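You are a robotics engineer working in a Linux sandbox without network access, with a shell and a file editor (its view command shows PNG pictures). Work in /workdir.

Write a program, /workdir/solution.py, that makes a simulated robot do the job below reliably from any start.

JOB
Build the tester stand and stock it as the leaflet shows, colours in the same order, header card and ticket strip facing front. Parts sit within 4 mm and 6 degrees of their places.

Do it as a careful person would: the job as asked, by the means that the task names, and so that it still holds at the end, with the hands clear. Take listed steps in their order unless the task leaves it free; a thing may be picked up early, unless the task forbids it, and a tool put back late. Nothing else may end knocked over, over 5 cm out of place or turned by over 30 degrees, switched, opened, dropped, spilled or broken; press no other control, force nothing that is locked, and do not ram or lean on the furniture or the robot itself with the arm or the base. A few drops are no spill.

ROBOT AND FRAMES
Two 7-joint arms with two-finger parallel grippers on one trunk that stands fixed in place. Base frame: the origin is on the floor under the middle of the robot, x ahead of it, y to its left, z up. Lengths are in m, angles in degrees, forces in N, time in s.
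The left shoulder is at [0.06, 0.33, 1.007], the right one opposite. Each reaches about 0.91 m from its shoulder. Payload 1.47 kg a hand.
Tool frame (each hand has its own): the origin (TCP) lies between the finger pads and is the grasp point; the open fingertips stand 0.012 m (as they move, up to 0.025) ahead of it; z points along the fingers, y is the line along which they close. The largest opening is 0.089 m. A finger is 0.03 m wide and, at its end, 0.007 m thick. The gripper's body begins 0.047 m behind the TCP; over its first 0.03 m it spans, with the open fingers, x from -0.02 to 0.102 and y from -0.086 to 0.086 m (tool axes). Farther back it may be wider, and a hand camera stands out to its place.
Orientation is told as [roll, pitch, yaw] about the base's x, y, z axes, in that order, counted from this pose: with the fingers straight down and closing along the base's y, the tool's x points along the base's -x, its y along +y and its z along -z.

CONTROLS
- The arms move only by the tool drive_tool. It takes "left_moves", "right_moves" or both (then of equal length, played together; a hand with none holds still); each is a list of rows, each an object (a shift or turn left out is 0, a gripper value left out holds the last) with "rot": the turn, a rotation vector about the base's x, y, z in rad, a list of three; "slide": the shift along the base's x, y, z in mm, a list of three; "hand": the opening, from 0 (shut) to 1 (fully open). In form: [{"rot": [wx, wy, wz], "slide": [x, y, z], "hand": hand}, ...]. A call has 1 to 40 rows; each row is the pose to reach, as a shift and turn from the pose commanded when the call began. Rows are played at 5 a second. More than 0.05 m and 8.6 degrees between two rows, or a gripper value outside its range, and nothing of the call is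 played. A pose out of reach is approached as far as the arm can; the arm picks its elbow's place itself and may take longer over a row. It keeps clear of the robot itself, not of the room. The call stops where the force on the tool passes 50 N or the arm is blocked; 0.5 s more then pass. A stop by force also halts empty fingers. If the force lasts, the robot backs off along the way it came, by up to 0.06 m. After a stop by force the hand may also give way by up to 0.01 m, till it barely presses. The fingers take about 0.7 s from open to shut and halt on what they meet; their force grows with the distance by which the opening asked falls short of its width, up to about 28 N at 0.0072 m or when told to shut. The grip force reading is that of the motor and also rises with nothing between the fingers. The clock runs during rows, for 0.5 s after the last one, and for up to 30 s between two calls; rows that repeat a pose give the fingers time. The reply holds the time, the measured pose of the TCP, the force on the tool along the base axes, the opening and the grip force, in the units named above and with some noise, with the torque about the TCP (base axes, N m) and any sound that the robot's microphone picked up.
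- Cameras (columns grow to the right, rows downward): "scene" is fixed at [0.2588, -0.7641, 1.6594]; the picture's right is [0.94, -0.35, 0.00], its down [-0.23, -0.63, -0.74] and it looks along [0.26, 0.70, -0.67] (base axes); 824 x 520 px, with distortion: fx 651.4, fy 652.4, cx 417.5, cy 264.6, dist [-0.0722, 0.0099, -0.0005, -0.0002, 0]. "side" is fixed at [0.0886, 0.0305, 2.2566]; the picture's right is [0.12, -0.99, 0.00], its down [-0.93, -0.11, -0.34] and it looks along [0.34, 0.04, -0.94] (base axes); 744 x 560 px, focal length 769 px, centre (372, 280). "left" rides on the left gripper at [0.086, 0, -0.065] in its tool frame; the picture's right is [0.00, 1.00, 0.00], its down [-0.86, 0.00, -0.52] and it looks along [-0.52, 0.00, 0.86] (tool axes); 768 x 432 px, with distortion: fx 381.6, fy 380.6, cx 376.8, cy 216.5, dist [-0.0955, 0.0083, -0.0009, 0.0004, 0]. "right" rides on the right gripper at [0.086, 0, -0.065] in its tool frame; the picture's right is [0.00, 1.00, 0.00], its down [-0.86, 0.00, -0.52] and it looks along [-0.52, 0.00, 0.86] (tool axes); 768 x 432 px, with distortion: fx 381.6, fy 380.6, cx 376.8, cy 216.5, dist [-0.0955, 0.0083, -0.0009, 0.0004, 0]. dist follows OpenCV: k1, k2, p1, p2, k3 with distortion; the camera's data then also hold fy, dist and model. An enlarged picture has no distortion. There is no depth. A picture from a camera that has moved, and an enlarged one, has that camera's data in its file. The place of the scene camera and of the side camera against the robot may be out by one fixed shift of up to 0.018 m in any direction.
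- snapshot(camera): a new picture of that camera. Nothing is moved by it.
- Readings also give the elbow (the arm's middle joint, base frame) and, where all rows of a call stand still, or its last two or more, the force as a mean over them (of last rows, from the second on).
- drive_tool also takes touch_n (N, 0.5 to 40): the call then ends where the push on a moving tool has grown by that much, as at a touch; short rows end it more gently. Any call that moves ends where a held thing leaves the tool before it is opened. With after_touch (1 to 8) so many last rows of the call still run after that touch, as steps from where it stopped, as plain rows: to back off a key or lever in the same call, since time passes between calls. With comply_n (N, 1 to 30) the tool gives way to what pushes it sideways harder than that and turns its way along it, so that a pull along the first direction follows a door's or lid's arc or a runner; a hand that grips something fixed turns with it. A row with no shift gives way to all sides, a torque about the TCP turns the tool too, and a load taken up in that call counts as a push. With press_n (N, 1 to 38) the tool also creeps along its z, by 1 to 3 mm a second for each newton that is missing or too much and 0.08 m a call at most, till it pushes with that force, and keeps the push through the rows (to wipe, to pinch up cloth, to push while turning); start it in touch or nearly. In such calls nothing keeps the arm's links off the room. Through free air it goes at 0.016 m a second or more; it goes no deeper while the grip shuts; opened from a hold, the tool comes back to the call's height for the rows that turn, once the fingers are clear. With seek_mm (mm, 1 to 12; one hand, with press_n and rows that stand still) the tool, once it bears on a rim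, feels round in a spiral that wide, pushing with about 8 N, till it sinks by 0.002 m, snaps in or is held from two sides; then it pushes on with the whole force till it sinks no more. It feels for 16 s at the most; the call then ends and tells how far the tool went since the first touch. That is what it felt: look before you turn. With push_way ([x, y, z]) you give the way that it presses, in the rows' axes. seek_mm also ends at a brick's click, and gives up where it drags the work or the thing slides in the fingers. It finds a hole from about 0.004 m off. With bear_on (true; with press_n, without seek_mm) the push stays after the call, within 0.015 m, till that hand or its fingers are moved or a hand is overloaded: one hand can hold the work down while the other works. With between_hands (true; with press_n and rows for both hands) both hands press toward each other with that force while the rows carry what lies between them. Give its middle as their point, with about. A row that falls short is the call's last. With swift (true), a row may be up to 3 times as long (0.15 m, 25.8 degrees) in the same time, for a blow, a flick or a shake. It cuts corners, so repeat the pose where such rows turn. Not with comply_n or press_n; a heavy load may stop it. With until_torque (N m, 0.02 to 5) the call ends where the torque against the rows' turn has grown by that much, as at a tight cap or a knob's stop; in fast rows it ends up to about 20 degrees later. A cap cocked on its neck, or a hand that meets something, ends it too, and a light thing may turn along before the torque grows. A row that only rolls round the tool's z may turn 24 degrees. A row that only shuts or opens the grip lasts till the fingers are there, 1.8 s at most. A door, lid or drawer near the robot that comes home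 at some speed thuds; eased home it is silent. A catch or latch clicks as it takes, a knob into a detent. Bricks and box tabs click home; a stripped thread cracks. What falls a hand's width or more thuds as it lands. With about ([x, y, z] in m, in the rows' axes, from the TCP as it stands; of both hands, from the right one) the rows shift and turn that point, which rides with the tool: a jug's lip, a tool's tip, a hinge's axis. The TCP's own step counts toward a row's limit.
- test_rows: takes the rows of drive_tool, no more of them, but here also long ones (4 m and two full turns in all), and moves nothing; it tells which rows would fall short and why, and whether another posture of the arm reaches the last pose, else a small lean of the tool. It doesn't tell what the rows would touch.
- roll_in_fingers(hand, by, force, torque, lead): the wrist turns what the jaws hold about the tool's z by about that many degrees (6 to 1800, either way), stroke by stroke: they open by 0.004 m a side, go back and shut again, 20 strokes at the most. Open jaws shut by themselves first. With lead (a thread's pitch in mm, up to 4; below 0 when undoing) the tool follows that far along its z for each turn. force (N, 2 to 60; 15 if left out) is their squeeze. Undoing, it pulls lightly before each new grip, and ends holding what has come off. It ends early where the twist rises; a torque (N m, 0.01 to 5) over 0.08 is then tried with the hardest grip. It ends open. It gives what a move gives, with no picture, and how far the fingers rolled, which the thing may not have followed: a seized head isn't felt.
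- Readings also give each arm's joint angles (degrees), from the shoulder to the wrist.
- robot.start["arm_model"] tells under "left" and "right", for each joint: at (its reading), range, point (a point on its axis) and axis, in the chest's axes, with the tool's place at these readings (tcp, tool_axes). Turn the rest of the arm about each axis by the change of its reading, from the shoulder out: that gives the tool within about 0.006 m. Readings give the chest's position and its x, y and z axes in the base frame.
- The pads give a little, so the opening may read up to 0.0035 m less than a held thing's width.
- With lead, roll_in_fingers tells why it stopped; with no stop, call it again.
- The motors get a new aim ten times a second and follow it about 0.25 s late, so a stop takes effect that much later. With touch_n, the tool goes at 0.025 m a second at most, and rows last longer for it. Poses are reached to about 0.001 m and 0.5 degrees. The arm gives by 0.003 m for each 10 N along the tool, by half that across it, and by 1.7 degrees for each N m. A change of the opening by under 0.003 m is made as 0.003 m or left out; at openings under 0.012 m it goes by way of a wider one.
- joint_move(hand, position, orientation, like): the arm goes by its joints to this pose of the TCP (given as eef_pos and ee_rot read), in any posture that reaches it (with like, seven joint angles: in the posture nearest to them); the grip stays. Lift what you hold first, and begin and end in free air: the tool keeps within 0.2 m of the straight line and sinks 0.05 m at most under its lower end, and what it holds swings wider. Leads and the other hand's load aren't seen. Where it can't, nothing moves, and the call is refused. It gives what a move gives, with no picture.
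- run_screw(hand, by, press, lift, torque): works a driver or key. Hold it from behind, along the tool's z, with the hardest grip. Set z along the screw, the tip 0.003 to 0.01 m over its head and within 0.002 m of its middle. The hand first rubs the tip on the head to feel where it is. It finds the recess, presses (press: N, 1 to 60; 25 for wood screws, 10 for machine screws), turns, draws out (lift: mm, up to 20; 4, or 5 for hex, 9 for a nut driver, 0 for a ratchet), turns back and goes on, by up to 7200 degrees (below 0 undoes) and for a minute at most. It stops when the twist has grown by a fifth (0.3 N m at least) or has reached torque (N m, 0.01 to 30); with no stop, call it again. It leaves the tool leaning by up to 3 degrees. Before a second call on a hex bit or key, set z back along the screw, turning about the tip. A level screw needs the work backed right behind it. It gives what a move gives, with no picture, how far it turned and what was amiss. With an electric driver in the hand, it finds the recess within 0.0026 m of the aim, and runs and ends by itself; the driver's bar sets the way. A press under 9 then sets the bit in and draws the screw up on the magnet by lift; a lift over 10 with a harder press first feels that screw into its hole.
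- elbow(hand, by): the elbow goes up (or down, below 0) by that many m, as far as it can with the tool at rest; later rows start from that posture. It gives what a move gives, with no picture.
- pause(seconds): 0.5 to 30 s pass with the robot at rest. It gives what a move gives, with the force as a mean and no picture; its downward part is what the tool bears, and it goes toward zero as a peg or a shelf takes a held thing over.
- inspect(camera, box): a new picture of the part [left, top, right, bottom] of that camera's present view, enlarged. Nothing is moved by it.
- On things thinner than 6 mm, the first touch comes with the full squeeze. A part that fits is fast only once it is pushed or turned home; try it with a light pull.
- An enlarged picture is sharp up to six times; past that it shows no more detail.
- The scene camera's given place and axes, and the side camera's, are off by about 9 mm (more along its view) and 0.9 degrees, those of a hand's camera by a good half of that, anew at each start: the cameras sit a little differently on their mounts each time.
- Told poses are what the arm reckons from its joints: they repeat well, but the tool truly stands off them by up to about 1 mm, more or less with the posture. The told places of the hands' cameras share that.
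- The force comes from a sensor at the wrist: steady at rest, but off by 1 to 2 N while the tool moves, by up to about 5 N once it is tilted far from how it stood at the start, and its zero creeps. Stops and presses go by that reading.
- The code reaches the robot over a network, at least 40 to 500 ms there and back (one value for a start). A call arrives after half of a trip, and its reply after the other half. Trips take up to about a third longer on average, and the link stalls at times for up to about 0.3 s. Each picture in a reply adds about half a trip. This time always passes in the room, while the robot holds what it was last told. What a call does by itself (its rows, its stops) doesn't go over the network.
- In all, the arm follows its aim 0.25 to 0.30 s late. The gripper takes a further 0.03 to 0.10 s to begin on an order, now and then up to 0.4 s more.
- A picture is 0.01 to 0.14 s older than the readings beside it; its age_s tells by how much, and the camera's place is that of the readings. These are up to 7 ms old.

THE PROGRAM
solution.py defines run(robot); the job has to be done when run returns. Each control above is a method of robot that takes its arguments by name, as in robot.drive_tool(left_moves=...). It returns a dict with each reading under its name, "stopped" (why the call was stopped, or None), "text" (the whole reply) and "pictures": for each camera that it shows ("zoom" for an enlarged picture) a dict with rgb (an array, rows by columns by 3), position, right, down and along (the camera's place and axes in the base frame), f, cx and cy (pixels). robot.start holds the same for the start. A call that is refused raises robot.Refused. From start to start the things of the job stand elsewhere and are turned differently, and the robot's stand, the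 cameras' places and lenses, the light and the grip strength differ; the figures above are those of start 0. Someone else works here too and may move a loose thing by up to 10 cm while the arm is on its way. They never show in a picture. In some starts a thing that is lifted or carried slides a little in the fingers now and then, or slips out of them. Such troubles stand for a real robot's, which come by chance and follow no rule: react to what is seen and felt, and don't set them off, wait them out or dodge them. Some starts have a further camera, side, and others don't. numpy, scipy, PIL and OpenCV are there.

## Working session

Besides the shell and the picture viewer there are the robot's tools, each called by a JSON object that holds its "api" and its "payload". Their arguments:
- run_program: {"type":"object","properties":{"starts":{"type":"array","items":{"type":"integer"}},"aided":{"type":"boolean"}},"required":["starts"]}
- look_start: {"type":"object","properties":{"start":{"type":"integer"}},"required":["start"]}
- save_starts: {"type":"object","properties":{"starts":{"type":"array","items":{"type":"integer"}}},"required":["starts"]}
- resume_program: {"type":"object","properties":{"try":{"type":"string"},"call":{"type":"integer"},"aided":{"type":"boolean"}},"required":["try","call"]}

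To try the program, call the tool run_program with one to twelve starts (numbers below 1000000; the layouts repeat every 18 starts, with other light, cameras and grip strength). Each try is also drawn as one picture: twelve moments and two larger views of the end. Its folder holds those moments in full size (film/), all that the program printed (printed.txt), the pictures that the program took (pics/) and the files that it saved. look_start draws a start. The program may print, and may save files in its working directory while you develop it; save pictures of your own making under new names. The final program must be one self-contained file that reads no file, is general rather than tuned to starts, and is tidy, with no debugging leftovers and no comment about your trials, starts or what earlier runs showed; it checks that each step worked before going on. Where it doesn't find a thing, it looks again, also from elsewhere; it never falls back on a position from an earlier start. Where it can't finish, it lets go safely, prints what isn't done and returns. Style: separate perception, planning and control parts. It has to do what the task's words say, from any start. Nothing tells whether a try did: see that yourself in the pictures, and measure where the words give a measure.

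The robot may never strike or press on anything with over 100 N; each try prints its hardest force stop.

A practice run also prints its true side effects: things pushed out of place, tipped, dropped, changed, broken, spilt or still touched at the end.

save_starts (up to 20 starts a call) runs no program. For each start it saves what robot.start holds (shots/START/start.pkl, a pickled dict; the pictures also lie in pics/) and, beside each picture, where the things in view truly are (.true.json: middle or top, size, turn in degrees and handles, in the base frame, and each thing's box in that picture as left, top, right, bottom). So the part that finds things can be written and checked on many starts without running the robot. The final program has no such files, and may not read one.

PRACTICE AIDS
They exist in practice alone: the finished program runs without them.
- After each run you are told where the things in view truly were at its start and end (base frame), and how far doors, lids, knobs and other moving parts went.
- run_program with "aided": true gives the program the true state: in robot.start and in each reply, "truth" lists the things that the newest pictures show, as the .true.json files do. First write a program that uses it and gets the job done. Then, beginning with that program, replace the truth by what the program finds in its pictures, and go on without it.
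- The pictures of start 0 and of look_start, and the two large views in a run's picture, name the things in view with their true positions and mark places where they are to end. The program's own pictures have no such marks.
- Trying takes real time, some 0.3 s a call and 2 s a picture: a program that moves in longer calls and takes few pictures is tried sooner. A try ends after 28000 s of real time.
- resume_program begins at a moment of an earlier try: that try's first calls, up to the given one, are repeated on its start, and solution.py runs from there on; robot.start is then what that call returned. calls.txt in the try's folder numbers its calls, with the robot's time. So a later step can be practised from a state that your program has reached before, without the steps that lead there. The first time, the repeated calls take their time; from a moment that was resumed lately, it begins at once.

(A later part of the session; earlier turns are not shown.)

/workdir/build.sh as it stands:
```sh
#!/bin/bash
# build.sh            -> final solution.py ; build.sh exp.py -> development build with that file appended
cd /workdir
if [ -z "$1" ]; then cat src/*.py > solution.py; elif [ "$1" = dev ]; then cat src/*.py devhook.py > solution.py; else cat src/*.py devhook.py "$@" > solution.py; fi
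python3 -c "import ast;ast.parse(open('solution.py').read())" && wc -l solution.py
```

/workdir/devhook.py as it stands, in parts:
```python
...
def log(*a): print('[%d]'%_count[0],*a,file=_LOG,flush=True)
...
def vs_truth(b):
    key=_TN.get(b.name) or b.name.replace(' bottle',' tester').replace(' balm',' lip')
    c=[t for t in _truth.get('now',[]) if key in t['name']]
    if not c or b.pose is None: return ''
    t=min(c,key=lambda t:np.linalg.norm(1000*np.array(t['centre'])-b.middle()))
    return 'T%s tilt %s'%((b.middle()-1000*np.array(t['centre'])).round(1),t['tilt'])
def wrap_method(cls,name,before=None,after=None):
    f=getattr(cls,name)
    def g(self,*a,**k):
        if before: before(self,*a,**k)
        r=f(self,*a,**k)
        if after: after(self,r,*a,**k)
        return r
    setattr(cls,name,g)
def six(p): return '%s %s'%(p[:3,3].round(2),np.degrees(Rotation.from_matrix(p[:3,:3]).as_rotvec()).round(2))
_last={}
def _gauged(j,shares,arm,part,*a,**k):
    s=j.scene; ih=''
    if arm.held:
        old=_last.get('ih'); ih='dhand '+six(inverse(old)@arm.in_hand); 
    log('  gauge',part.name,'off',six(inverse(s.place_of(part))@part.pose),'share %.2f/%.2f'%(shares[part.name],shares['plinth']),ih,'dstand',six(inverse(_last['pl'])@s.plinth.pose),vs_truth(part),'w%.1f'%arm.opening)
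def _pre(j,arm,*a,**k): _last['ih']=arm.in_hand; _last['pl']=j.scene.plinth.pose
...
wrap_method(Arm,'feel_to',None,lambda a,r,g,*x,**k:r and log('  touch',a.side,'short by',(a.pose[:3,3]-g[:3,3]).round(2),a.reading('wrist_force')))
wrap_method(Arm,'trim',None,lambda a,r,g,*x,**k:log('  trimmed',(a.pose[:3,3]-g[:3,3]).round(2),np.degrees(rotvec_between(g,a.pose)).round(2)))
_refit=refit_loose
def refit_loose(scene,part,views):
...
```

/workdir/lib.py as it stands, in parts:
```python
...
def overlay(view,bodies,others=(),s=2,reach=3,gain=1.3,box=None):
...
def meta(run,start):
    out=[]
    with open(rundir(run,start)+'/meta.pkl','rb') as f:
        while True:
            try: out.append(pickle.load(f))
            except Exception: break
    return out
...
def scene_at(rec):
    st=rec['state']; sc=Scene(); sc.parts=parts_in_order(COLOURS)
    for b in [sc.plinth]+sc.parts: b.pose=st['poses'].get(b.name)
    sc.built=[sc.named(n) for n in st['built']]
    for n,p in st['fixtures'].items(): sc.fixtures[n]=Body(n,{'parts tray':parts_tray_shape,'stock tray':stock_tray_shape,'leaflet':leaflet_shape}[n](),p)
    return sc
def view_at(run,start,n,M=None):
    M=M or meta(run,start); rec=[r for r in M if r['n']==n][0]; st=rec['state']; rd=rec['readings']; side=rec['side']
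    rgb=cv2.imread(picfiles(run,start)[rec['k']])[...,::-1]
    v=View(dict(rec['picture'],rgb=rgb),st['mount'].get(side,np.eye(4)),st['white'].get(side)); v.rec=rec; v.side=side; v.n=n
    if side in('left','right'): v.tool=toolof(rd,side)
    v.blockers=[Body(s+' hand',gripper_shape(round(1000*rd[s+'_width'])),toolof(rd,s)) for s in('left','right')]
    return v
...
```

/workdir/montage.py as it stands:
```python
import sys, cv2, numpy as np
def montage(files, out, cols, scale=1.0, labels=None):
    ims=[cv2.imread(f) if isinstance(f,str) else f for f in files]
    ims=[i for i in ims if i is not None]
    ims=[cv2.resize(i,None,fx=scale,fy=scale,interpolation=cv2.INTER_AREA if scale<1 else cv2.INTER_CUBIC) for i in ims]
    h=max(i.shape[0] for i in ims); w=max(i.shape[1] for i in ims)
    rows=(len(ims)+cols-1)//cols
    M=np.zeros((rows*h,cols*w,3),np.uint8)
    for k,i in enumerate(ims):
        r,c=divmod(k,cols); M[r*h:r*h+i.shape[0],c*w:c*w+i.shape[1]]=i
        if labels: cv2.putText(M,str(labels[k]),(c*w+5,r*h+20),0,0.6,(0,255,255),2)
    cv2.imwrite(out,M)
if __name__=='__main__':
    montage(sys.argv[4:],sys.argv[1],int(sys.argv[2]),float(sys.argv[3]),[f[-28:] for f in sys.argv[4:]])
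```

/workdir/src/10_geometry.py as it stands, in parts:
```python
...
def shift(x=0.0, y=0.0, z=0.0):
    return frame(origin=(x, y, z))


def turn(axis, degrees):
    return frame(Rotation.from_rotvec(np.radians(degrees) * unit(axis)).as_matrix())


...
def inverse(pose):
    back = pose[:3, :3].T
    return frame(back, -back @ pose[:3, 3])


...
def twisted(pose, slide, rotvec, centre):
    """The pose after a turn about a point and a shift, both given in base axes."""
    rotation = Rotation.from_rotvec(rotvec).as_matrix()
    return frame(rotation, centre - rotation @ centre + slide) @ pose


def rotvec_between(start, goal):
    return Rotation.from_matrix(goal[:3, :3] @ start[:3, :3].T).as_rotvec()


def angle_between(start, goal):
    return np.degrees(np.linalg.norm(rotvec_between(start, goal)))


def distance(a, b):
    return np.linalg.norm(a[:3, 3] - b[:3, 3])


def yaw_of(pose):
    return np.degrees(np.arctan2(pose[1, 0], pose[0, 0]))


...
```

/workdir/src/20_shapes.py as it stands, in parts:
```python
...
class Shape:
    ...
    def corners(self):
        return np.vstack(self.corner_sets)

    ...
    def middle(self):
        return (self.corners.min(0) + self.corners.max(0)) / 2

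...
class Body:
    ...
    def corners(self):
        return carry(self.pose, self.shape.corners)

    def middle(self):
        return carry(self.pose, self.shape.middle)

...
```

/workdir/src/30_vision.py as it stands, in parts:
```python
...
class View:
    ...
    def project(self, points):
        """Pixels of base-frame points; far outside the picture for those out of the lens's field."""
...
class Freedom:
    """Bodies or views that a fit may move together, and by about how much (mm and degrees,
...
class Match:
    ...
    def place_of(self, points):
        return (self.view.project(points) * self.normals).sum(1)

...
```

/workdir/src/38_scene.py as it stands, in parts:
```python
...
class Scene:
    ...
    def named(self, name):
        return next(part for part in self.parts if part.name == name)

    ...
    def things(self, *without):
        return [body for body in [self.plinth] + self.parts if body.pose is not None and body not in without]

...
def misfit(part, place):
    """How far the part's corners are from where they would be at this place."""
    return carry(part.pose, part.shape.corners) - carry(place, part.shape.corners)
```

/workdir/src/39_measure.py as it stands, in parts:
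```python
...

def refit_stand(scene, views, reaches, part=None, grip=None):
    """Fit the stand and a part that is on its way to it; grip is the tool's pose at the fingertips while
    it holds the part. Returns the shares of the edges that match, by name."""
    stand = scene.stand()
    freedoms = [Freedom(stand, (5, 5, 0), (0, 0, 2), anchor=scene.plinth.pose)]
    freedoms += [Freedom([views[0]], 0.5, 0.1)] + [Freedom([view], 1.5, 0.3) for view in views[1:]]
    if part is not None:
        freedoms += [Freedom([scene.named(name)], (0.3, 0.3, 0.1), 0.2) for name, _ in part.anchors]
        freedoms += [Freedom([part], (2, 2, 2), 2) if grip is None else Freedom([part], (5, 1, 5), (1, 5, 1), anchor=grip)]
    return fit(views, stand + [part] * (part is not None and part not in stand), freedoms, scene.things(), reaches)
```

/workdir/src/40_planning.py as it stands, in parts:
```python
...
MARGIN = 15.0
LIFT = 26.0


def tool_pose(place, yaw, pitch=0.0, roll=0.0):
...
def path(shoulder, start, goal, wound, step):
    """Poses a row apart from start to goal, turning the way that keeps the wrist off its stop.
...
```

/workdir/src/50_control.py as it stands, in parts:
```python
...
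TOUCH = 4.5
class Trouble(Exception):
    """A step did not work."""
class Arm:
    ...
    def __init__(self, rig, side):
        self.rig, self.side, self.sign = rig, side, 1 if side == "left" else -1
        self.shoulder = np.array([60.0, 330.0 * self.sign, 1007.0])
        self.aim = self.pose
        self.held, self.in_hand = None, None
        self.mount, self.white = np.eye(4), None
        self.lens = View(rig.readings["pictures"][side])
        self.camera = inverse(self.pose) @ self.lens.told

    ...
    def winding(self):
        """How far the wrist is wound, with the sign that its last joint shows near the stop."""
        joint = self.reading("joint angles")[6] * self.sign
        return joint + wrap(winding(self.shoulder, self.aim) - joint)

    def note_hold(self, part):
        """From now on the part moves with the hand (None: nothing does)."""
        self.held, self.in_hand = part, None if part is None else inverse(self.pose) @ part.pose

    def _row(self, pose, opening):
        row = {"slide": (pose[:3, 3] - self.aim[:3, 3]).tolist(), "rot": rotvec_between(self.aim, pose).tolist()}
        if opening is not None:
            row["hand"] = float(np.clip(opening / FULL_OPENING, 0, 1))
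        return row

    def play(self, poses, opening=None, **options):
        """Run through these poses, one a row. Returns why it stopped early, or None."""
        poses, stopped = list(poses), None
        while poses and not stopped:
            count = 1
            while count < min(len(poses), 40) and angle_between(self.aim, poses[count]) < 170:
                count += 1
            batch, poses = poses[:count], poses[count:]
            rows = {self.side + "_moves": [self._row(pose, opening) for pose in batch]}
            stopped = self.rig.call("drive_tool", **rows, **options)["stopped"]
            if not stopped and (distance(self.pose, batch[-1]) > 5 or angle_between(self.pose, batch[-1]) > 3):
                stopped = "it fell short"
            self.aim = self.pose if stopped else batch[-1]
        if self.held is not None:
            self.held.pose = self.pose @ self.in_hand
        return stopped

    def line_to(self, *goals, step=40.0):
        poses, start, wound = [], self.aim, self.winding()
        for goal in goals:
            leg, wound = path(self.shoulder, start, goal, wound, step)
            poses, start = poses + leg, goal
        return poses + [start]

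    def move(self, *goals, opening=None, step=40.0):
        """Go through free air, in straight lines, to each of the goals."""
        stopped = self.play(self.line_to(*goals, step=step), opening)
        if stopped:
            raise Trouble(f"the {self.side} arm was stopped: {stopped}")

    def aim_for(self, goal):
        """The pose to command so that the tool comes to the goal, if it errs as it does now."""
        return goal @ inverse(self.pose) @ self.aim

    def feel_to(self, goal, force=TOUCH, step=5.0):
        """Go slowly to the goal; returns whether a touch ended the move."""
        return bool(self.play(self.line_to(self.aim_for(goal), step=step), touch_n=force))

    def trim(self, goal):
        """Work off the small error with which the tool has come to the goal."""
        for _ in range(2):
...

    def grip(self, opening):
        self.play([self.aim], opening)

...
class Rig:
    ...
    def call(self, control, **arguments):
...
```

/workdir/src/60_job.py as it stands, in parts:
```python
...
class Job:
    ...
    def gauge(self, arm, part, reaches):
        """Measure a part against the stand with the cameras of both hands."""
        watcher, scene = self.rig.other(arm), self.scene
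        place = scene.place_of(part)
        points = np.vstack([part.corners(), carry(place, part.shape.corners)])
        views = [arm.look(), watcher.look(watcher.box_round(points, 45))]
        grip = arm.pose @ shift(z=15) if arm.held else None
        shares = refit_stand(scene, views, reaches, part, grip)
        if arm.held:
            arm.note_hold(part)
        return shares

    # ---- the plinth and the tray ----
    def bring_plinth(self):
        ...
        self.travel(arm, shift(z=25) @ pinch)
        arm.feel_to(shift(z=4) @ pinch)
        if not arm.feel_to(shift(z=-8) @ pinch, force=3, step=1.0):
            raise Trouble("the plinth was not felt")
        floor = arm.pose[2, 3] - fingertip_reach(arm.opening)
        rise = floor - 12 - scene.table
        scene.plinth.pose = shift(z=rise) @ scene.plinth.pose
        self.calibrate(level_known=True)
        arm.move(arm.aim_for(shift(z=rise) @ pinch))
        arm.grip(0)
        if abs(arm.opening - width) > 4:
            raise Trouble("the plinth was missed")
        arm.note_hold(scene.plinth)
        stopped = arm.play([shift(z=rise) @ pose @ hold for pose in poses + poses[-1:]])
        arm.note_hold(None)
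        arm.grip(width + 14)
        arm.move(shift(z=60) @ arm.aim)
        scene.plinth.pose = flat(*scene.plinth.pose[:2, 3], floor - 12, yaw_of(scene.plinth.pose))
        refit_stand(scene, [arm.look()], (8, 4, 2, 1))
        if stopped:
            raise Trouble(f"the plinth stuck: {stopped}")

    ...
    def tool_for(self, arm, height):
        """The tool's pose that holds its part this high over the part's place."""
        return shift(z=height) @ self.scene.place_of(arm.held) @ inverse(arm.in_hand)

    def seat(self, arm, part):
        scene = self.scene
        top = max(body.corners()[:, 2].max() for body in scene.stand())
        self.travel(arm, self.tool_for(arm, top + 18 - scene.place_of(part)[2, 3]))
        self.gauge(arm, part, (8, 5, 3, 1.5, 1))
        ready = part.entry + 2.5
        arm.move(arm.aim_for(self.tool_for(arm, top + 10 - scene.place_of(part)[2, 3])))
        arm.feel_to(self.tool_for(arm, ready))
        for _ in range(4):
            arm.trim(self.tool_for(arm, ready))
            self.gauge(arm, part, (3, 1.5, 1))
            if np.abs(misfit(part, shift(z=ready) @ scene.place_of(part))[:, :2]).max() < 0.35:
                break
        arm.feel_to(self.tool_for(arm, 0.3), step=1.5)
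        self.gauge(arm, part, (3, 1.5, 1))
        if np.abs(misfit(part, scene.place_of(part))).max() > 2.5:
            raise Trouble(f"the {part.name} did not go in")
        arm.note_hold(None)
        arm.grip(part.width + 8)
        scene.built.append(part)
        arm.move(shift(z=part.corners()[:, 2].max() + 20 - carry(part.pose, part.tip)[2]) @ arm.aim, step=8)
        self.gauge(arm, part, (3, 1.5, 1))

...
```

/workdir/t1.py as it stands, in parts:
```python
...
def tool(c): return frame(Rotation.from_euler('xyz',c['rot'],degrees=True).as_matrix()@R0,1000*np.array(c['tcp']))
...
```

```bash
cd /workdir && python3 - <<'E'
p='src/50_control.py'; s=open(p).read()
s=s.replace('''        self.aim = self.pose
        self.held, self.in_hand = None, None
''','''        self.aim, self.readings_in_aim = self.pose, 1
        self.held, self.in_hand, self.hold = None, None, None
''')
a=s.index("    def play(self"); b=s.index("    def grip(self")
s=s[:a]+'''    def play(self, poses, opening=None, **options):
        """Run through these poses, one a row. Returns why it stopped early, or None."""
        poses, stopped = list(poses), None
        while poses and not stopped:
            count = 1
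            while count < min(len(poses), 40) and angle_between(self.aim, poses[count]) < 170:
                count += 1
            batch, poses = poses[:count], poses[count:]
            rows = {self.side + "_moves": [self._row(pose, opening) for pose in batch]}
            stopped = self.rig.call("drive_tool", **rows, **options)["stopped"]
            if stopped and "touch_n" in options:
                self.aim, self.readings_in_aim = nearest_on([self.aim] + batch, self.pose), 2
            elif stopped or distance(self.pose, batch[-1]) > 5 or angle_between(self.pose, batch[-1]) > 3:
                self.aim, self.readings_in_aim, stopped = self.pose, 1, stopped or "it fell short"
            else:
                self.aim = batch[-1]
        if self.held is not None:
            self.held.pose = self.pose @ self.in_hand
        return stopped

    def line_to(self, *goals, step=40.0):
        poses, start, wound = [], self.aim, self.winding()
        for goal in goals:
            leg, wound = path(self.shoulder, start, goal, wound, step)
            poses, start = poses + leg, goal
        return poses + [start]

    def move(self, *goals, opening=None, step=40.0):
        """Go through free air, in straight lines, to each of the goals. The joints stick a little, so the
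        tool scatters round the commanded pose; the mean of the readings keeps the aim true to that."""
        stopped = self.play(self.line_to(*goals, step=step), opening)
        if stopped:
            raise Trouble(f"the {self.side} arm was stopped: {stopped}")
        self.readings_in_aim = min(self.readings_in_aim + 1, 8)
        self.aim = between(self.aim, self.pose, 1 / self.readings_in_aim)

    def feel_to(self, goal, force=TOUCH, step=5.0):
        """Go slowly to the goal; returns whether a touch ended the move."""
        return bool(self.play(self.line_to(goal, step=step), touch_n=force))

'''+s[b:]
open(p,'w').write(s)

p='src/10_geometry.py'; s=open(p).read()
s=s.replace('''def yaw_of(pose):''','''def between(start, goal, share):
    return twisted(start, share * (goal[:3, 3] - start[:3, 3]), share * rotvec_between(start, goal), start[:3, 3])


def nearest_on(poses, pose):
    """The pose on a line of poses that is nearest to this one."""
    line = [between(a, b, share) for a, b in zip(poses, poses[1:]) for share in np.linspace(0, 1, 12)]
    return min(line, key=lambda other: distance(other, pose))


def yaw_of(pose):''')
open(p,'w').write(s)

p='src/39_measure.py'; s=open(p).read()
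s=s.replace("Freedom([part], (5, 1, 5), (1, 5, 1), anchor=grip)","Freedom([part], (5, 0.3, 5), (0.25, 5, 0.2), anchor=grip)")
s=s.replace('''def refit_stand(''','''def squared_up(in_hand, hold, reach):
    """A part's pose in the tool's frame, centred between the fingers and flat against them:
    it can only have slid or swung in their plane. reach is where they press on it."""
    slip = shift(z=-reach) @ in_hand @ hold @ shift(z=reach)
    swing = np.degrees(np.arctan2(slip[0, 2], slip[2, 2]))
    return shift(slip[0, 3], 0, slip[2, 3] + reach) @ turn(Y, swing) @ shift(z=-reach) @ inverse(hold)


def refit_stand(''')
open(p,'w').write(s)

p='src/60_job.py'; s=open(p).read()
s=s.replace('''        grip = arm.pose @ shift(z=15) if arm.held else None
''','''        grip = None
        if arm.held:
            grip = arm.pose @ shift(z=PAD_MIDDLE)
            part.pose = arm.pose @ squared_up(arm.in_hand, arm.hold, PAD_MIDDLE)
''')
s=s.replace("arm.move(arm.aim_for(shift(z=rise) @ pinch))","arm.move(shift(z=rise) @ pinch)")
s=s.replace('''        arm.note_hold(part)
        arm.move(shift(z=LIFT)''','''        arm.note_hold(part)
        arm.hold = hold
        arm.move(shift(z=LIFT)''')
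a=s.index("        ready = part.entry + 2.5"); b=s.index("        arm.note_hold(None)\n        arm.grip(part.width + 8)")
s=s[:a]+'''        ready = part.entry + 3
        arm.move(self.tool_for(arm, top + 10 - scene.place_of(part)[2, 3]))
        arm.feel_to(self.tool_for(arm, ready))
        for _ in range(6):
            self.gauge(arm, part, (3, 1.5, 1))
            self.line_up(arm, part)
            arm.feel_to(self.tool_for(arm, 0.2), step=1.5)
            if np.abs(misfit(part, scene.place_of(part))).max() < 2.5:
                self.gauge(arm, part, (3, 1.5, 1))
                if np.abs(misfit(part, scene.place_of(part))).max() < 2.0:
                    break
            arm.move(shift(z=ready - misfit(part, scene.place_of(part))[:, 2].min()) @ arm.aim, step=4)
        else:
            raise Trouble(f"the {part.name} did not go in")
'''+s[b:]
s=s.replace('''    def seat(self, arm, part):''','''    def line_up(self, arm, part):
        """Bring the part just over its guides, coming in anew while the joints stop too far off."""
        for attempt in range(5):
            goal = self.tool_for(arm, part.entry + 1.2)
            arm.move(*[shift(z=2) @ goal @ turn(Z, (-1) ** attempt)] * (attempt > 0), goal, step=3)
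            if np.abs(misfit(part, self.scene.place_of(part))[:, :2]).max() < 0.45 + 0.05 * attempt:
                return

    def seat(self, arm, part):''')
open(p,'w').write(s)
p='src/40_planning.py'; s=open(p).read()
s=s.replace("LIFT = 26.0\n","LIFT = 26.0\nPAD_MIDDLE = 16.0\n")
open(p,'w').write(s)
p='devhook.py'; s=open(p).read()
a=s.index("wrap_method(Arm,'trim'"); b=s.index("_refit=refit_loose")
s=s[:a]+"wrap_method(Job,'line_up',None,lambda j,r,a,p:log('  lined',six(inverse(j.scene.place_of(p))@p.pose)))\n"+s[b:]
s=s.replace("def six(p): return '%s %s'%(p[:3,3].round(2),np.degrees(Rotation.from_matrix(p[:3,:3]).as_rotvec()).round(2))","def six(p): return '[%.1f %.1f %.1f|%.1f %.1f %.1f]'%(*p[:3,3],*np.degrees(Rotation.from_matrix(p[:3,:3]).as_rotvec()))")
s=s.replace("'dstand',six(inverse(_last['pl'])@s.plinth.pose),","'ds %.1f'%distance(_last['pl'],s.plinth.pose),").replace("ih='dhand '","ih='dh '")
s=s.replace("return 'T%s tilt %s'%((b.middle()-1000*np.array(t['centre'])).round(1),t['tilt'])","return 'T[%.1f %.1f %.1f] t%s'%(*(b.middle()-1000*np.array(t['centre'])),t['tilt'])")
open(p,'w').write(s)
E
./build.sh dev
```

```text
1642 solution.py
```

{"api": "run_program", "payload": {"starts": [1,10], "aided": true}}

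```text
start 1: the program ran to its end; ended at 544 s after 333 calls; force stops 0; side effects: show mist red is still touched; picture: runs/016_start1/film.png
truly, at the start (base frame, m): stand plinth middle [0.61, 0.063, 0.749], turned -76.0 degrees; stand side middle [0.732, 0.418, 0.8], turned -90.0 degrees; stand side middle [0.732, 0.286, 0.8], turned -90.0 degrees; riser block middle [0.54, 0.352, 0.76], turned -90.0 degrees; small-hole shelf middle [0.606, 0.352, 0.763], turned -90.0 degrees; large-hole shelf middle [0.678, 0.352, 0.763], turned -90.0 degrees; header card middle [0.769, 0.352, 0.784], turned -90.0 degrees; ticket strip middle [0.57, -0.219, 0.76], turned -89.0 degrees; red tester bottle middle [0.573, -0.306, 0.787], turned -89.0 degrees; red lip balm middle [0.627, -0.17, 0.78], turned -89.0 degrees; yellow tester bottle middle [0.689, -0.121, 0.789], turned -89.0 degrees; yellow lip balm middle [0.562, -0.383, 0.774], turned 73.0 degrees; green tester bottle middle [0.691, -0.313, 0.789], turned -89.0 degrees; green lip balm middle [0.627, -0.122, 0.78], turned -89.0 degrees; blue tester bottle middle [0.689, -0.169, 0.789], turned -89.0 degrees; blue lip balm middle [0.577, -0.115, 0.778], turned -22.0 degrees
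truly, at the end (base frame, m): stand plinth middle [0.4, 0.051, 0.749], turned -90.0 degrees; stand side middle [0.407, -0.05, 0.802], turned 0.0 degrees; stand side middle [0.406, 0.153, 0.802], turned 1.0 degrees; riser block middle [0.423, 0.051, 0.768], turned -90.0 degrees; small-hole shelf middle [0.375, 0.052, 0.787], turned -89.0 degrees; large-hole shelf middle [0.423, 0.052, 0.821], turned -90.0 degrees; header card middle [0.751, 0.351, 0.784], turned -90.0 degrees; ticket strip middle [0.57, -0.219, 0.76], turned -89.0 degrees; red tester bottle middle [0.423, 0.124, 0.869], turned -37.0 degrees; red lip balm middle [0.627, -0.17, 0.78], turned -89.0 degrees; yellow tester bottle middle [0.423, 0.089, 0.828], turned -53.0 degrees; yellow lip balm middle [0.562, -0.383, 0.774], turned 73.0 degrees; green tester bottle middle [0.423, 0.053, 0.828], turned -39.0 degrees; green lip balm middle [0.627, -0.122, 0.78], turned -89.0 degrees; blue tester bottle middle [0.423, 0.016, 0.828], turned -62.0 degrees; blue lip balm middle [0.577, -0.115, 0.778], turned -22.0 degrees

start 10: the program ran to its end; ended at 486 s after 272 calls; force stops 0; side effects: show mist blue is still touched; picture: runs/016_start10/film.png
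truly, at the start (base frame, m): stand plinth middle [0.609, -0.047, 0.749], turned -34.0 degrees; stand side middle [0.79, 0.31, 0.8], turned -91.0 degrees; stand side middle [0.787, 0.178, 0.8], turned -91.0 degrees; riser block middle [0.597, 0.249, 0.76], turned -91.0 degrees; small-hole shelf middle [0.663, 0.247, 0.763], turned -91.0 degrees; large-hole shelf middle [0.734, 0.246, 0.763], turned -91.0 degrees; header card middle [0.826, 0.243, 0.784], turned -91.0 degrees; ticket strip middle [0.626, -0.325, 0.76], turned -90.0 degrees; red tester bottle middle [0.746, -0.373, 0.789], turned -90.0 degrees; red lip balm middle [0.684, -0.277, 0.78], turned -90.0 degrees; yellow tester bottle middle [0.746, -0.229, 0.789], turned -90.0 degrees; yellow lip balm middle [0.691, -0.47, 0.774], turned 124.0 degrees; green tester bottle middle [0.746, -0.421, 0.789], turned -90.0 degrees; green lip balm middle [0.684, -0.229, 0.78], turned -90.0 degrees; blue tester bottle middle [0.746, -0.277, 0.789], turned -90.0 degrees; blue lip balm middle [0.64, -0.222, 0.778], turned 66.0 degrees
truly, at the end (base frame, m): stand plinth middle [0.43, -0.04, 0.749], turned -89.0 degrees; stand side middle [0.435, 0.062, 0.802], turned 0.0 degrees; stand side middle [0.437, -0.142, 0.802], turned 1.0 degrees; riser block middle [0.452, -0.04, 0.768], turned -89.0 degrees; small-hole shelf middle [0.404, -0.039, 0.787], turned -89.0 degrees; large-hole shelf middle [0.453, -0.039, 0.821], turned -89.0 degrees; header card middle [0.746, 0.242, 0.784], turned -92.0 degrees; ticket strip middle [0.626, -0.325, 0.76], turned -90.0 degrees; red tester bottle middle [0.746, -0.373, 0.789], turned -90.0 degrees; red lip balm middle [0.684, -0.277, 0.78], turned -90.0 degrees; yellow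 tester bottle middle [0.746, -0.229, 0.789], turned -90.0 degrees; yellow lip balm middle [0.691, -0.47, 0.774], turned 124.0 degrees; green tester bottle middle [0.746, -0.421, 0.789], turned -90.0 degrees; green lip balm middle [0.684, -0.229, 0.78], turned -90.0 degrees; blue tester bottle middle [0.453, -0.075, 0.868], turned -68.0 degrees; blue lip balm middle [0.64, -0.222, 0.778], turned 66.0 degrees
```

```bash
cd /workdir; sed -n '/PICK riser/,$p' runs/016_start1/log.txt | sed 's/  */ /g' | cut -c1-200 | head -150
```

```text
[40] PICK riser [539.9 352.2 743.6] t 104.9
[44] refit riser True [3.0 0.4 -0.2|0.1 1.0 -0.1] T[0.6 -3.0 -0.1] t0
[48] grip left 0.0 -> 34.0 28.0
[49] SEAT riser left w34.0 hand [0.5 -0.2 40.3|0.1 -179.9 -0.2]
[52] gauge riser off [-3.1 1.9 24.2|0.2 -0.7 -0.4] share 0.84/0.86 dh [-3.3 0.5 0.1|0.2 -0.7 0.0] ds 1.1 T[-0.1 0.6 -0.8] t1 w34.0
[56] gauge riser off [0.6 -0.7 9.1|-0.2 -0.2 0.2] share 0.78/0.86 dh [0.5 0.1 -0.2|-0.0 -0.2 -0.0] ds 0.1 T[-0.4 -0.3 -1.0] t1 w34.0
[57] lined [0.2 -0.1 7.7|-0.0 0.3 0.2]
[60] gauge riser off [0.7 -0.3 0.4|-0.2 -0.1 0.2] share 0.93/0.87 dh [0.6 -0.0 0.0|-0.1 -0.1 0.0] ds 0.5 T[0.2 -0.9 -0.6] t1 w34.0
[61] grip left 42.0 -> 42.3 0.0
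[64] gauge riser off [0.5 -0.2 -0.2|-0.0 -0.1 0.1] share 0.96/0.88 ds 1.1 T[1.4 -0.3 -0.3] t0 w42.3
[68] grip left 0.0 -> 2.7 25.7
[70] grip left 24.0 -> 24.0 0.0
[71] PICK right side [712.4 417.6 745.2] t 152.3
[74] refit right side True [-3.8 1.2 -0.1|0.1 -0.5 -0.2] T[1.0 -1.6 1.1] t0
[78] grip left 0.0 -> 6.0 27.3
[79] SEAT right side left w6.0 hand [14.2 0.6 74.9|127.3 -127.3 0.2]
[83] gauge right side off [1.0 -0.2 56.1|-0.3 -0.3 0.1] share 0.82/0.96 dh [0.3 0.6 -1.4|-0.3 -0.1 -0.1] ds 0.9 T[1.8 1.0 -0.5] t0 w6.0
[87] gauge right side off [-0.3 0.3 14.7|0.4 0.0 0.1] share 0.81/0.91 dh [0.0 0.2 -0.5|0.3 -0.1 0.0] ds 0.1 T[1.8 0.9 -0.8] t0 w6.0
[89] lined [-0.2 0.0 13.1|-0.1 0.2 0.0]
[92] gauge right side off [-0.2 0.3 0.3|-0.1 0.2 0.1] share 0.78/0.91 dh [-0.1 0.1 -0.1|-0.1 0.1 0.0] ds 0.2 T[2.4 0.7 -1.3] t0 w6.0
[93] grip left 14.0 -> 13.9 0.0
[96] gauge right side off [-0.1 0.4 -0.2|-0.1 -0.0 0.2] share 0.86/0.93 ds 1.1 T[1.9 1.7 -0.7] t0 w13.9
[96] PICK left side [712.8 286.4 744.7] t 189.4
[101] refit left side True [-2.1 2.6 -0.0|-0.2 -0.2 -0.0] T[-0.5 -2.8 0.7] t0
[105] grip left 0.0 -> 6.0 27.4
[106] SEAT left side left w6.0 hand [-14.3 0.4 74.8|-127.4 -127.1 -0.5]
[109] gauge left side off [-1.2 0.1 130.1|0.7 0.1 -0.4] share 0.76/0.80 dh [-0.1 -2.7 0.8|0.7 -0.2 -0.2] ds 2.7 T[-0.7 -0.0 0.6] t1 w6.0
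[113] gauge left side off [-0.5 -0.3 13.9|-0.3 -0.2 -0.3] share 0.86/0.69 dh [-0.0 -1.6 -1.3|-0.2 -0.0 -0.1] ds 1.3 T[-1.7 0.2 -0.6] t0 w6.0
[115] lined [0.0 -0.0 13.4|-0.2 0.0 0.1]
[116] touch left short by [ 0.53 -0.1 -0.17] [0.3, 0.0, 0.3]
[118] gauge left side off [-0.2 0.3 0.1|-0.1 -0.0 0.2] share 0.81/0.71 dh [0.0 0.4 -0.0|0.1 -0.0 -0.0] ds 0.4 T[-2.0 -0.6 -0.5] t0 w6.0
[119] grip left 14.0 -> 13.9 0.1
[122] gauge left side off [0.1 0.1 0.3|0.0 -0.0 0.3] share 0.78/0.68 ds 0.6 T[-1.9 -0.4 -0.3] t0 w13.9
[122] PICK low shelf [586.4 351.8 760.5] t 233.1
[126] refit low shelf True [1.8 3.9 0.1|0.2 0.6 -0.2] T[1.3 -2.0 0.5] t0
[130] grip left 0.0 -> 42.0 28.1
[131] SEAT low shelf left w42.0 hand [0.1 -0.2 22.1|0.3 179.9 0.0]
[134] gauge low shelf off [-0.0 -1.0 91.8|-0.1 -0.3 0.2] share 0.82/0.97 dh [-0.1 0.6 -0.2|0.1 -0.2 -0.2] ds 1.5 T[-0.3 -1.8 0.2] t1 w42.0
[138] gauge low shelf off [-0.3 0.4 14.6|-0.0 -0.3 0.1] share 0.95/0.98 dh [0.4 -0.0 -0.3|0.0 -0.0 0.0] ds 0.6 T[0.2 -1.2 0.1] t1 w42.0
[142] lined [0.4 -0.0 13.6|0.2 0.2 0.1]
[145] gauge low shelf off [-0.4 0.4 0.3|0.2 0.2 0.2] share 0.97/0.97 dh [0.2 0.0 0.1|-0.0 0.1 -0.0] ds 0.1 T[0.1 -2.1 -0.3] t0 w42.0
[146] grip left 50.0 -> 50.3 0.1
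[149] gauge low shelf off [-0.5 0.2 0.0|-0.0 0.2 0.2] share 0.98/0.97 ds 1.2 T[1.1 -1.9 -0.5] t0 w50.3
[149] PICK high shelf [658.6 352. 760.2] t 268.3
[151] refit high shelf True [2.2 3.7 0.2|0.1 0.6 -0.1] T[1.3 -2.2 0.4] t0
[155] grip left 0.0 -> 42.0 28.6
[156] SEAT high shelf left w42.0 hand [0.5 -0.3 23.2|-0.1 180.0 0.2]
[159] gauge high shelf off [0.7 1.5 58.8|-0.0 -0.1 0.3] share 0.77/0.97 dh [0.6 0.6 0.1|0.0 0.1 0.3] ds 1.5 T[0.1 -2.4 -0.8] t0 w42.0
[163] gauge high shelf off [-0.7 -0.1 15.1|-0.0 -0.1 -0.2] share 0.83/0.97 dh [-0.4 0.0 -0.1|0.0 0.0 -0.1] ds 0.0 T[0.5 -1.1 -0.5] t0 w42.0
[168] lined [-0.5 0.2 13.0|-0.0 -0.1 -0.3]
[171] gauge high shelf off [-0.2 0.5 0.3|0.0 0.0 -0.2] share 0.87/0.91 dh [0.2 0.0 -0.1|0.1 0.0 0.0] ds 0.3 T[0.1 -2.0 -0.3] t0 w42.0
[172] grip left 50.0 -> 50.3 0.1
[175] gauge high shelf off [-0.2 0.5 0.0|0.0 0.2 -0.2] share 0.96/0.97 ds 1.1 T[1.1 -1.9 -0.5] t0 w50.3
[175] PICK purple bottle [ 691. -217.1 747.1] t 299.4
[179] refit purple bottle True [-0.5 0.3 -0.0|0.2 -0.0 0.0] 
[183] grip right 0.0 -> 19.6 27.7
[184] SEAT purple bottle right w19.6 hand [0.2 -0.0 94.9|0.3 -179.9 0.3]
[187] gauge purple bottle off [2.3 0.0 88.8|-0.5 1.4 0.1] share 0.62/0.94 dh [0.5 -0.2 -2.0|-0.3 1.4 0.2] ds 1.1 w19.6
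[191] gauge purple bottle off [0.5 0.4 41.6|-0.0 -0.1 0.1] share 0.71/0.94 dh [0.3 0.1 -0.0|0.0 -0.3 -0.0] ds 0.3 w19.6
[193] lined [0.4 0.5 40.2|-0.0 -0.1 0.1]
[196] gauge purple bottle off [0.3 0.6 0.1|0.1 -0.0 0.0] share 0.62/0.91 dh [-0.4 0.3 0.2|0.1 0.1 0.0] ds 0.5 w19.6
[197] grip right 28.0 -> 28.4 0.1
[200] gauge purple bottle off [0.9 -0.0 -0.3|0.5 0.1 0.0] share 0.67/0.94 ds 0.4 w28.4
[200] PICK blue bottle [ 689.9 -169. 746.1] t 337.3
[204] refit blue bottle True [-0.1 0.8 0.0|0.4 0.1 0.0] T[1.5 -0.1 0.2] t0
[208] grip right 0.0 -> 19.6 28.5
[209] SEAT blue bottle right w19.6 hand [0.2 -0.7 95.0|-0.1 -179.9 -0.1]
[212] gauge blue bottle off [-1.2 0.6 103.0|-0.0 1.9 0.1] share 0.55/0.92 dh [-1.3 0.8 -0.2|0.1 1.8 -0.1] ds 0.4 T[0.8 0.2 -0.6] t2 w19.6
[216] gauge blue bottle off [2.0 -1.0 41.4|-0.0 -0.3 -0.1] share 0.55/0.95 dh [1.0 -0.3 -0.8|-0.1 -0.4 -0.0] ds 0.7 T[0.9 -0.9 -1.1] t2 w19.6
[218] lined [0.1 -0.1 40.2|0.1 0.2 0.2]
[221] gauge blue bottle off [-0.0 0.8 0.7|0.2 0.1 0.2] share 0.63/0.94 dh [-0.0 0.3 -0.0|0.1 -0.0 0.0] ds 0.3 T[0.2 -0.5 -0.8] t2 w19.6
[222] grip right 28.0 -> 28.4 0.1
[225] gauge blue bottle off [0.7 0.2 0.4|0.3 -0.5 0.2] share 0.70/0.95 ds 0.0 T[0.6 0.2 -0.2] t0 w28.4
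[225] PICK green bottle [ 692.6 -313.2 746.3] t 374.0
[229] refit green bottle True [-0.2 -0.1 0.0|-0.1 0.3 0.0] T[1.4 -0.0 0.3] t0
[233] grip right 0.0 -> 19.6 28.0
[234] SEAT green bottle right w19.6 hand [0.2 0.8 94.6|-0.3 -180.0 0.3]
[237] gauge green bottle off [1.8 -1.1 103.1|-0.1 0.2 -0.2] share 0.63/0.94 dh [1.7 -0.8 -0.9|-0.2 0.3 -0.2] ds 0.2 T[0.3 -0.4 -0.4] t1 w19.6
[241] gauge green bottle off [0.2 0.1 42.2|-0.1 -0.4 -0.2] share 0.71/0.96 dh [0.2 0.1 0.6|0.0 -0.5 -0.0] ds 0.1 T[-0.5 -0.4 -0.3] t1 w19.6
[243] lined [0.2 -0.2 40.3|-0.0 0.1 -0.0]
[244] touch right short by [0.02 0.12 0.28] [-0.2, 0.5, 0.4]
[246] gauge green bottle off [-0.8 -0.5 -0.0|-0.0 0.7 -0.0] share 0.51/0.94 dh [-0.7 -0.1 -0.5|-0.0 0.6 0.0] ds 0.4 T[0.2 -1.0 -0.6] t0 w19.6
[247] grip right 28.0 -> 28.4 0.2
[250] gauge green bottle off [-0.1 -1.2 0.2|-0.8 -0.6 -0.0] share 0.66/0.96 ds 0.0 T[0.1 -0.8 -0.4] t0 w28.4
[250] PICK yellow bottle [ 689.4 -121. 746.1] t 410.8
[254] refit yellow bottle True [-0.8 0.3 0.0|0.0 0.4 0.0] T[0.9 0.3 0.2] t0
[258] grip right 0.0 -> 19.6 28.1
[259] SEAT yellow bottle right w19.6 hand [-0.6 0.2 95.4|0.2 179.9 0.2]
[262] gauge yellow bottle off [2.1 -0.2 105.8|-0.1 -1.6 -0.1] share 0.77/0.93 dh [2.3 0.1 1.4|0.2 -1.7 -0.2] ds 0.2 T[0.2 -0.3 1.2] t1 w19.6
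[266] gauge yellow bottle off [-0.3 -0.6 41.4|-0.2 0.9 -0.1] share 0.66/0.97 dh [-0.4 -0.0 -0.9|-0.0 0.9 0.0] ds 0.1 T[-0.1 -0.8 0.8] t2 w19.6
[268] lined [-0.2 0.4 40.1|0.1 -0.1 0.2]
[271] gauge yellow bottle off [-0.6 0.9 1.2|0.3 0.2 0.2] share 0.53/0.96 dh [-0.6 0.1 -0.1|0.0 0.4 0.0] ds 0.3 T[0.2 0.3 0.6] t1 w19.6
[272] grip right 28.0 -> 28.4 0.0
[275] gauge yellow bottle off [-0.6 0.2 1.5|-0.0 -0.3 0.2] share 0.56/0.97 ds 0.6 T[1.2 -0.2 1.0] t0 w28.4
[275] PICK red bottle [ 574.2 -305.7 742.7] t 450.2
[279] refit red bottle True [1.4 0.1 -0.0|0.0 -0.1 0.0] T[0.3 -0.6 -1.3] t0
[283] grip right 0.0 -> 19.6 28.1
[284] SEAT red bottle right w19.6 hand [-0.2 -0.1 95.0|-0.1 180.0 0.0]
[287] gauge red bottle off [-0.4 0.7 108.5|-0.0 -0.9 -0.0] share 0.76/0.87 dh [0.2 0.2 2.5|-0.0 -0.9 0.0] ds 0.7 T[-0.1 -0.2 0.9] t1 w19.6
[291] gauge red bottle off [-0.3 0.2 42.3|0.1 0.4 -0.0] share 0.61/0.84 dh [-0.5 0.1 0.1|0.1 0.5 0.0] ds 0.1 T[0.3 -0.0 1.8] t1 w19.6
[292] lined [0.4 0.3 40.3|0.0 -0.1 -0.0]
[295] gauge red bottle off [-2.5 -0.7 1.6|-0.0 1.3 -0.0] share 0.54/0.78 dh [-2.1 -0.2 -0.4|-0.0 1.5 0.0] ds 0.7 T[0.3 1.3 1.0] t1 w19.6
[298] gauge red bottle off [-0.2 0.3 41.0|0.0 0.2 0.0] share 0.61/0.84 dh [2.0 0.2 0.1|0.0 -1.2 -0.0] ds 0.7 T[0.6 -0.3 1.4] t1 w19.6
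[299] lined [-0.2 0.3 40.7|0.0 0.2 0.0]
[302] gauge red bottle off [-2.3 -0.6 1.4|-0.0 1.4 0.0] share 0.54/0.79 dh [-1.8 -0.3 -0.1|-0.1 1.2 0.0] ds 0.6 T[0.4 0.9 0.9] t1 w19.6
[305] gauge red bottle off [0.1 0.1 41.3|0.0 0.1 -0.0] share 0.64/0.84 dh [1.8 0.2 0.4|0.0 -1.3 -0.0] ds 0.5 T[0.5 -0.4 1.7] t1 w19.6
[306] lined [0.2 -0.2 39.7|0.0 0.1 -0.0]
[309] gauge red bottle off [-2.4 -0.6 1.4|-0.0 1.4 -0.0] share 0.51/0.78 dh [-2.0 -0.2 -0.3|-0.0 1.3 0.0] ds 0.3 T[0.1 1.1 0.9] t1 w19.6
[312] gauge red bottle off [0.2 0.1 41.5|0.0 0.0 -0.0] share 0.62/0.84 dh [2.0 0.2 0.3|0.0 -1.4 -0.0] ds 0.5 T[0.3 0.6 1.0] t1 w19.6
[313] lined [0.3 0.1 40.1|0.0 0.0 -0.0]
[316] gauge red bottle off [-2.2 -0.7 1.0|-0.0 1.7 -0.0] share 0.49/0.78 dh [-2.0 -0.2 -0.8|-0.0 1.7 0.0] ds 0.5 T[-0.0 0.7 0.4] t1 w19.6
[319] gauge red bottle off [-0.0 0.4 41.6|0.1 0.1 0.0] share 0.60/0.84 dh [2.0 0.3 0.8|0.1 -1.6 -0.0] ds 0.6 T[0.4 -0.2 1.1] t1 w19.6
[322] lined [-0.1 0.4 40.6|-0.0 0.1 -0.1]
[323] touch right short by [0.07 0.05 1.59] [-0.2, 0.3, 0.6]
[325] gauge red bottle off [-2.2 -0.8 1.1|0.0 1.4 -0.1] share 0.51/0.78 dh [-1.8 -0.3 -0.7|-0.1 1.3 0.0] ds 0.7 T[0.0 0.8 0.6] t1 w19.6
[328] gauge red bottle off [0.0 0.0 43.0|0.1 0.1 -0.1] share 0.63/0.84 dh [1.9 0.3 0.7|0.1 -1.4 -0.0] ds 0.5 T[0.2 -0.3 1.4] t1 w19.6
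[329] lined [0.1 -0.1 40.5|-0.0 0.1 -0.1]
[330] touch right short by [-0.08 0.18 1.69] [-0.2, 0.6, 0.5]
[332] gauge red bottle off [-2.6 -1.0 1.3|-0.1 1.6 -0.1] share 0.51/0.79 dh [-2.4 -0.3 -0.6|-0.1 1.5 0.0] ds 0.6 T[-0.1 1.2 0.7] t1 w19.6
[333] !! TROUBLE the red bottle did not go in
[333] CRASH Traceback (most recent call last):
 File "solution.py", line 1641, in run
 try: _run(robot); log('END t',_job[0].rig.readings['t'],'cpu %.0f'%_tm.process_time())
 ~~~~^^^^^^^
 File "solution.py", line 1568, in run
 Job(robot).build()
 ~~~~~~~~~~~~~~~~^^
 File "solution.py", line 1555, in build
 self.seat(self.pick(part), part)
 ~~~~~~~~~^^^^^^^^^^^^^^^^^^^^^^^
 File "solution.py", line 1613, in g
 r=f(self,*a,**k)
 File "solution.py", line 1543, in seat
 raise Trouble(f"the {part.name} did not go in")
<run_path>.Trouble: the red bottle did not go in
```

```bash
cd /workdir && cat >> lib.py <<'E'
def regauge(run,start,n,name,reaches=(3,1.5,1),M=None):
    """n: number of the second picture of a gauge"""
    M=M or meta(run,start); V=[view_at(run,start,k,M) for k in (n-1,n)]; sc=scene_at(V[0].rec); part=sc.named(name)
    held=V[0].rec['state']['held'][V[0].side]
    sh=refit_stand(sc,V,reaches,part,V[0].tool@shift(z=PAD_MIDDLE) if held else None)
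    return sc,part,V,sh
def crop(v,part,things,pad=25,h=480,over=True):
    px=v.project(part.corners()); lo=np.clip(px.min(0)-pad,0,v.size); hi=np.clip(px.max(0)+pad,0,v.size); s=h/(hi[1]-lo[1])
    s=min(s,760/(hi[0]-lo[0]))
    return overlay(v,things if over else [],s=s,box=(*lo,*hi),gain=1.2)
E
python3 -c "
from lib import *
ims=[]
for st,n,name in((1,295,'red bottle'),(1,291,'red bottle'),(1,216,'blue bottle')):
    sc,part,V,sh=regauge(16,st,n,name); print([v.size for v in V])
    for v in V: ims.append(crop(v,part,sc.things(),h=600))
cv2.imwrite('view/a.png',np.hstack([cv2.copyMakeBorder(i,0,620-i.shape[0],0,4,0) for i in ims]))
"; sed -n '/PICK blue bottle/,$p' runs/016_start10/log.txt | sed 's/  */ /g' | cut -c1-200 | head -14
```

```text
[array([768, 432]), array([768, 435])]
[array([768, 432]), array([768, 435])]
[array([768, 432]), array([768, 435])]
[213] PICK blue bottle [ 745. -277.6 747.7] t 384.0
[217] refit blue bottle True [-0.6 0.2 -0.0|-0.1 -0.1 -0.0] T[-0.5 -0.1 1.7] t0
[221] grip right 0.0 -> 19.6 21.2
[222] SEAT blue bottle right w19.6 hand [-0.2 -0.2 95.4|-0.3 179.9 -0.0]
[225] gauge blue bottle off [-1.5 0.5 106.1|-0.1 0.6 -0.1] share 0.67/0.81 dh [-1.0 0.3 0.9|0.1 0.6 0.2] ds 0.4 T[-0.5 0.6 2.9] t0 w19.6
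[229] gauge blue bottle off [1.6 -0.6 42.2|-0.1 -1.8 -0.1] share 0.60/0.93 dh [1.9 -0.2 0.7|-0.1 -1.9 0.0] ds 0.3 T[-0.3 -0.9 3.0] t1 w19.6
[231] lined [0.3 0.3 40.3|0.1 -0.0 0.0]
[234] gauge blue bottle off [-0.3 0.5 2.5|0.2 -0.1 0.0] share 0.54/0.96 dh [0.1 0.1 0.2|0.0 -0.0 -0.0] ds 0.3 T[-0.1 -0.1 3.3] t1 w19.6
[237] gauge blue bottle off [-0.0 -0.4 39.7|0.1 0.0 0.0] share 0.64/0.93 dh [-0.0 -0.1 -0.4|-0.0 0.1 0.0] ds 0.2 T[0.1 -0.3 2.4] t1 w19.6
[239] lined [0.1 0.3 40.3|0.0 0.0 0.2]
[240] touch right short by [ 0.4 -0. 1.95] [0.0, 0.6, 0.6]
[242] gauge blue bottle off [-0.2 0.3 2.3|0.0 -0.1 0.2] share 0.54/0.95 dh [-0.1 0.0 0.1|-0.0 -0.1 -0.0] ds 0.1 T[-0.0 -0.1 3.1] t1 w19.6
[245] gauge blue bottle off [-0.2 0.1 42.3|0.0 -0.1 0.2] share 0.63/0.92 dh [-0.1 -0.1 0.1|-0.1 -0.0 0.0] ds 0.1 T[-0.2 0.1 3.1] t1 w19.6
[247] lined [0.4 -0.0 39.8|0.0 -0.1 0.2]
```

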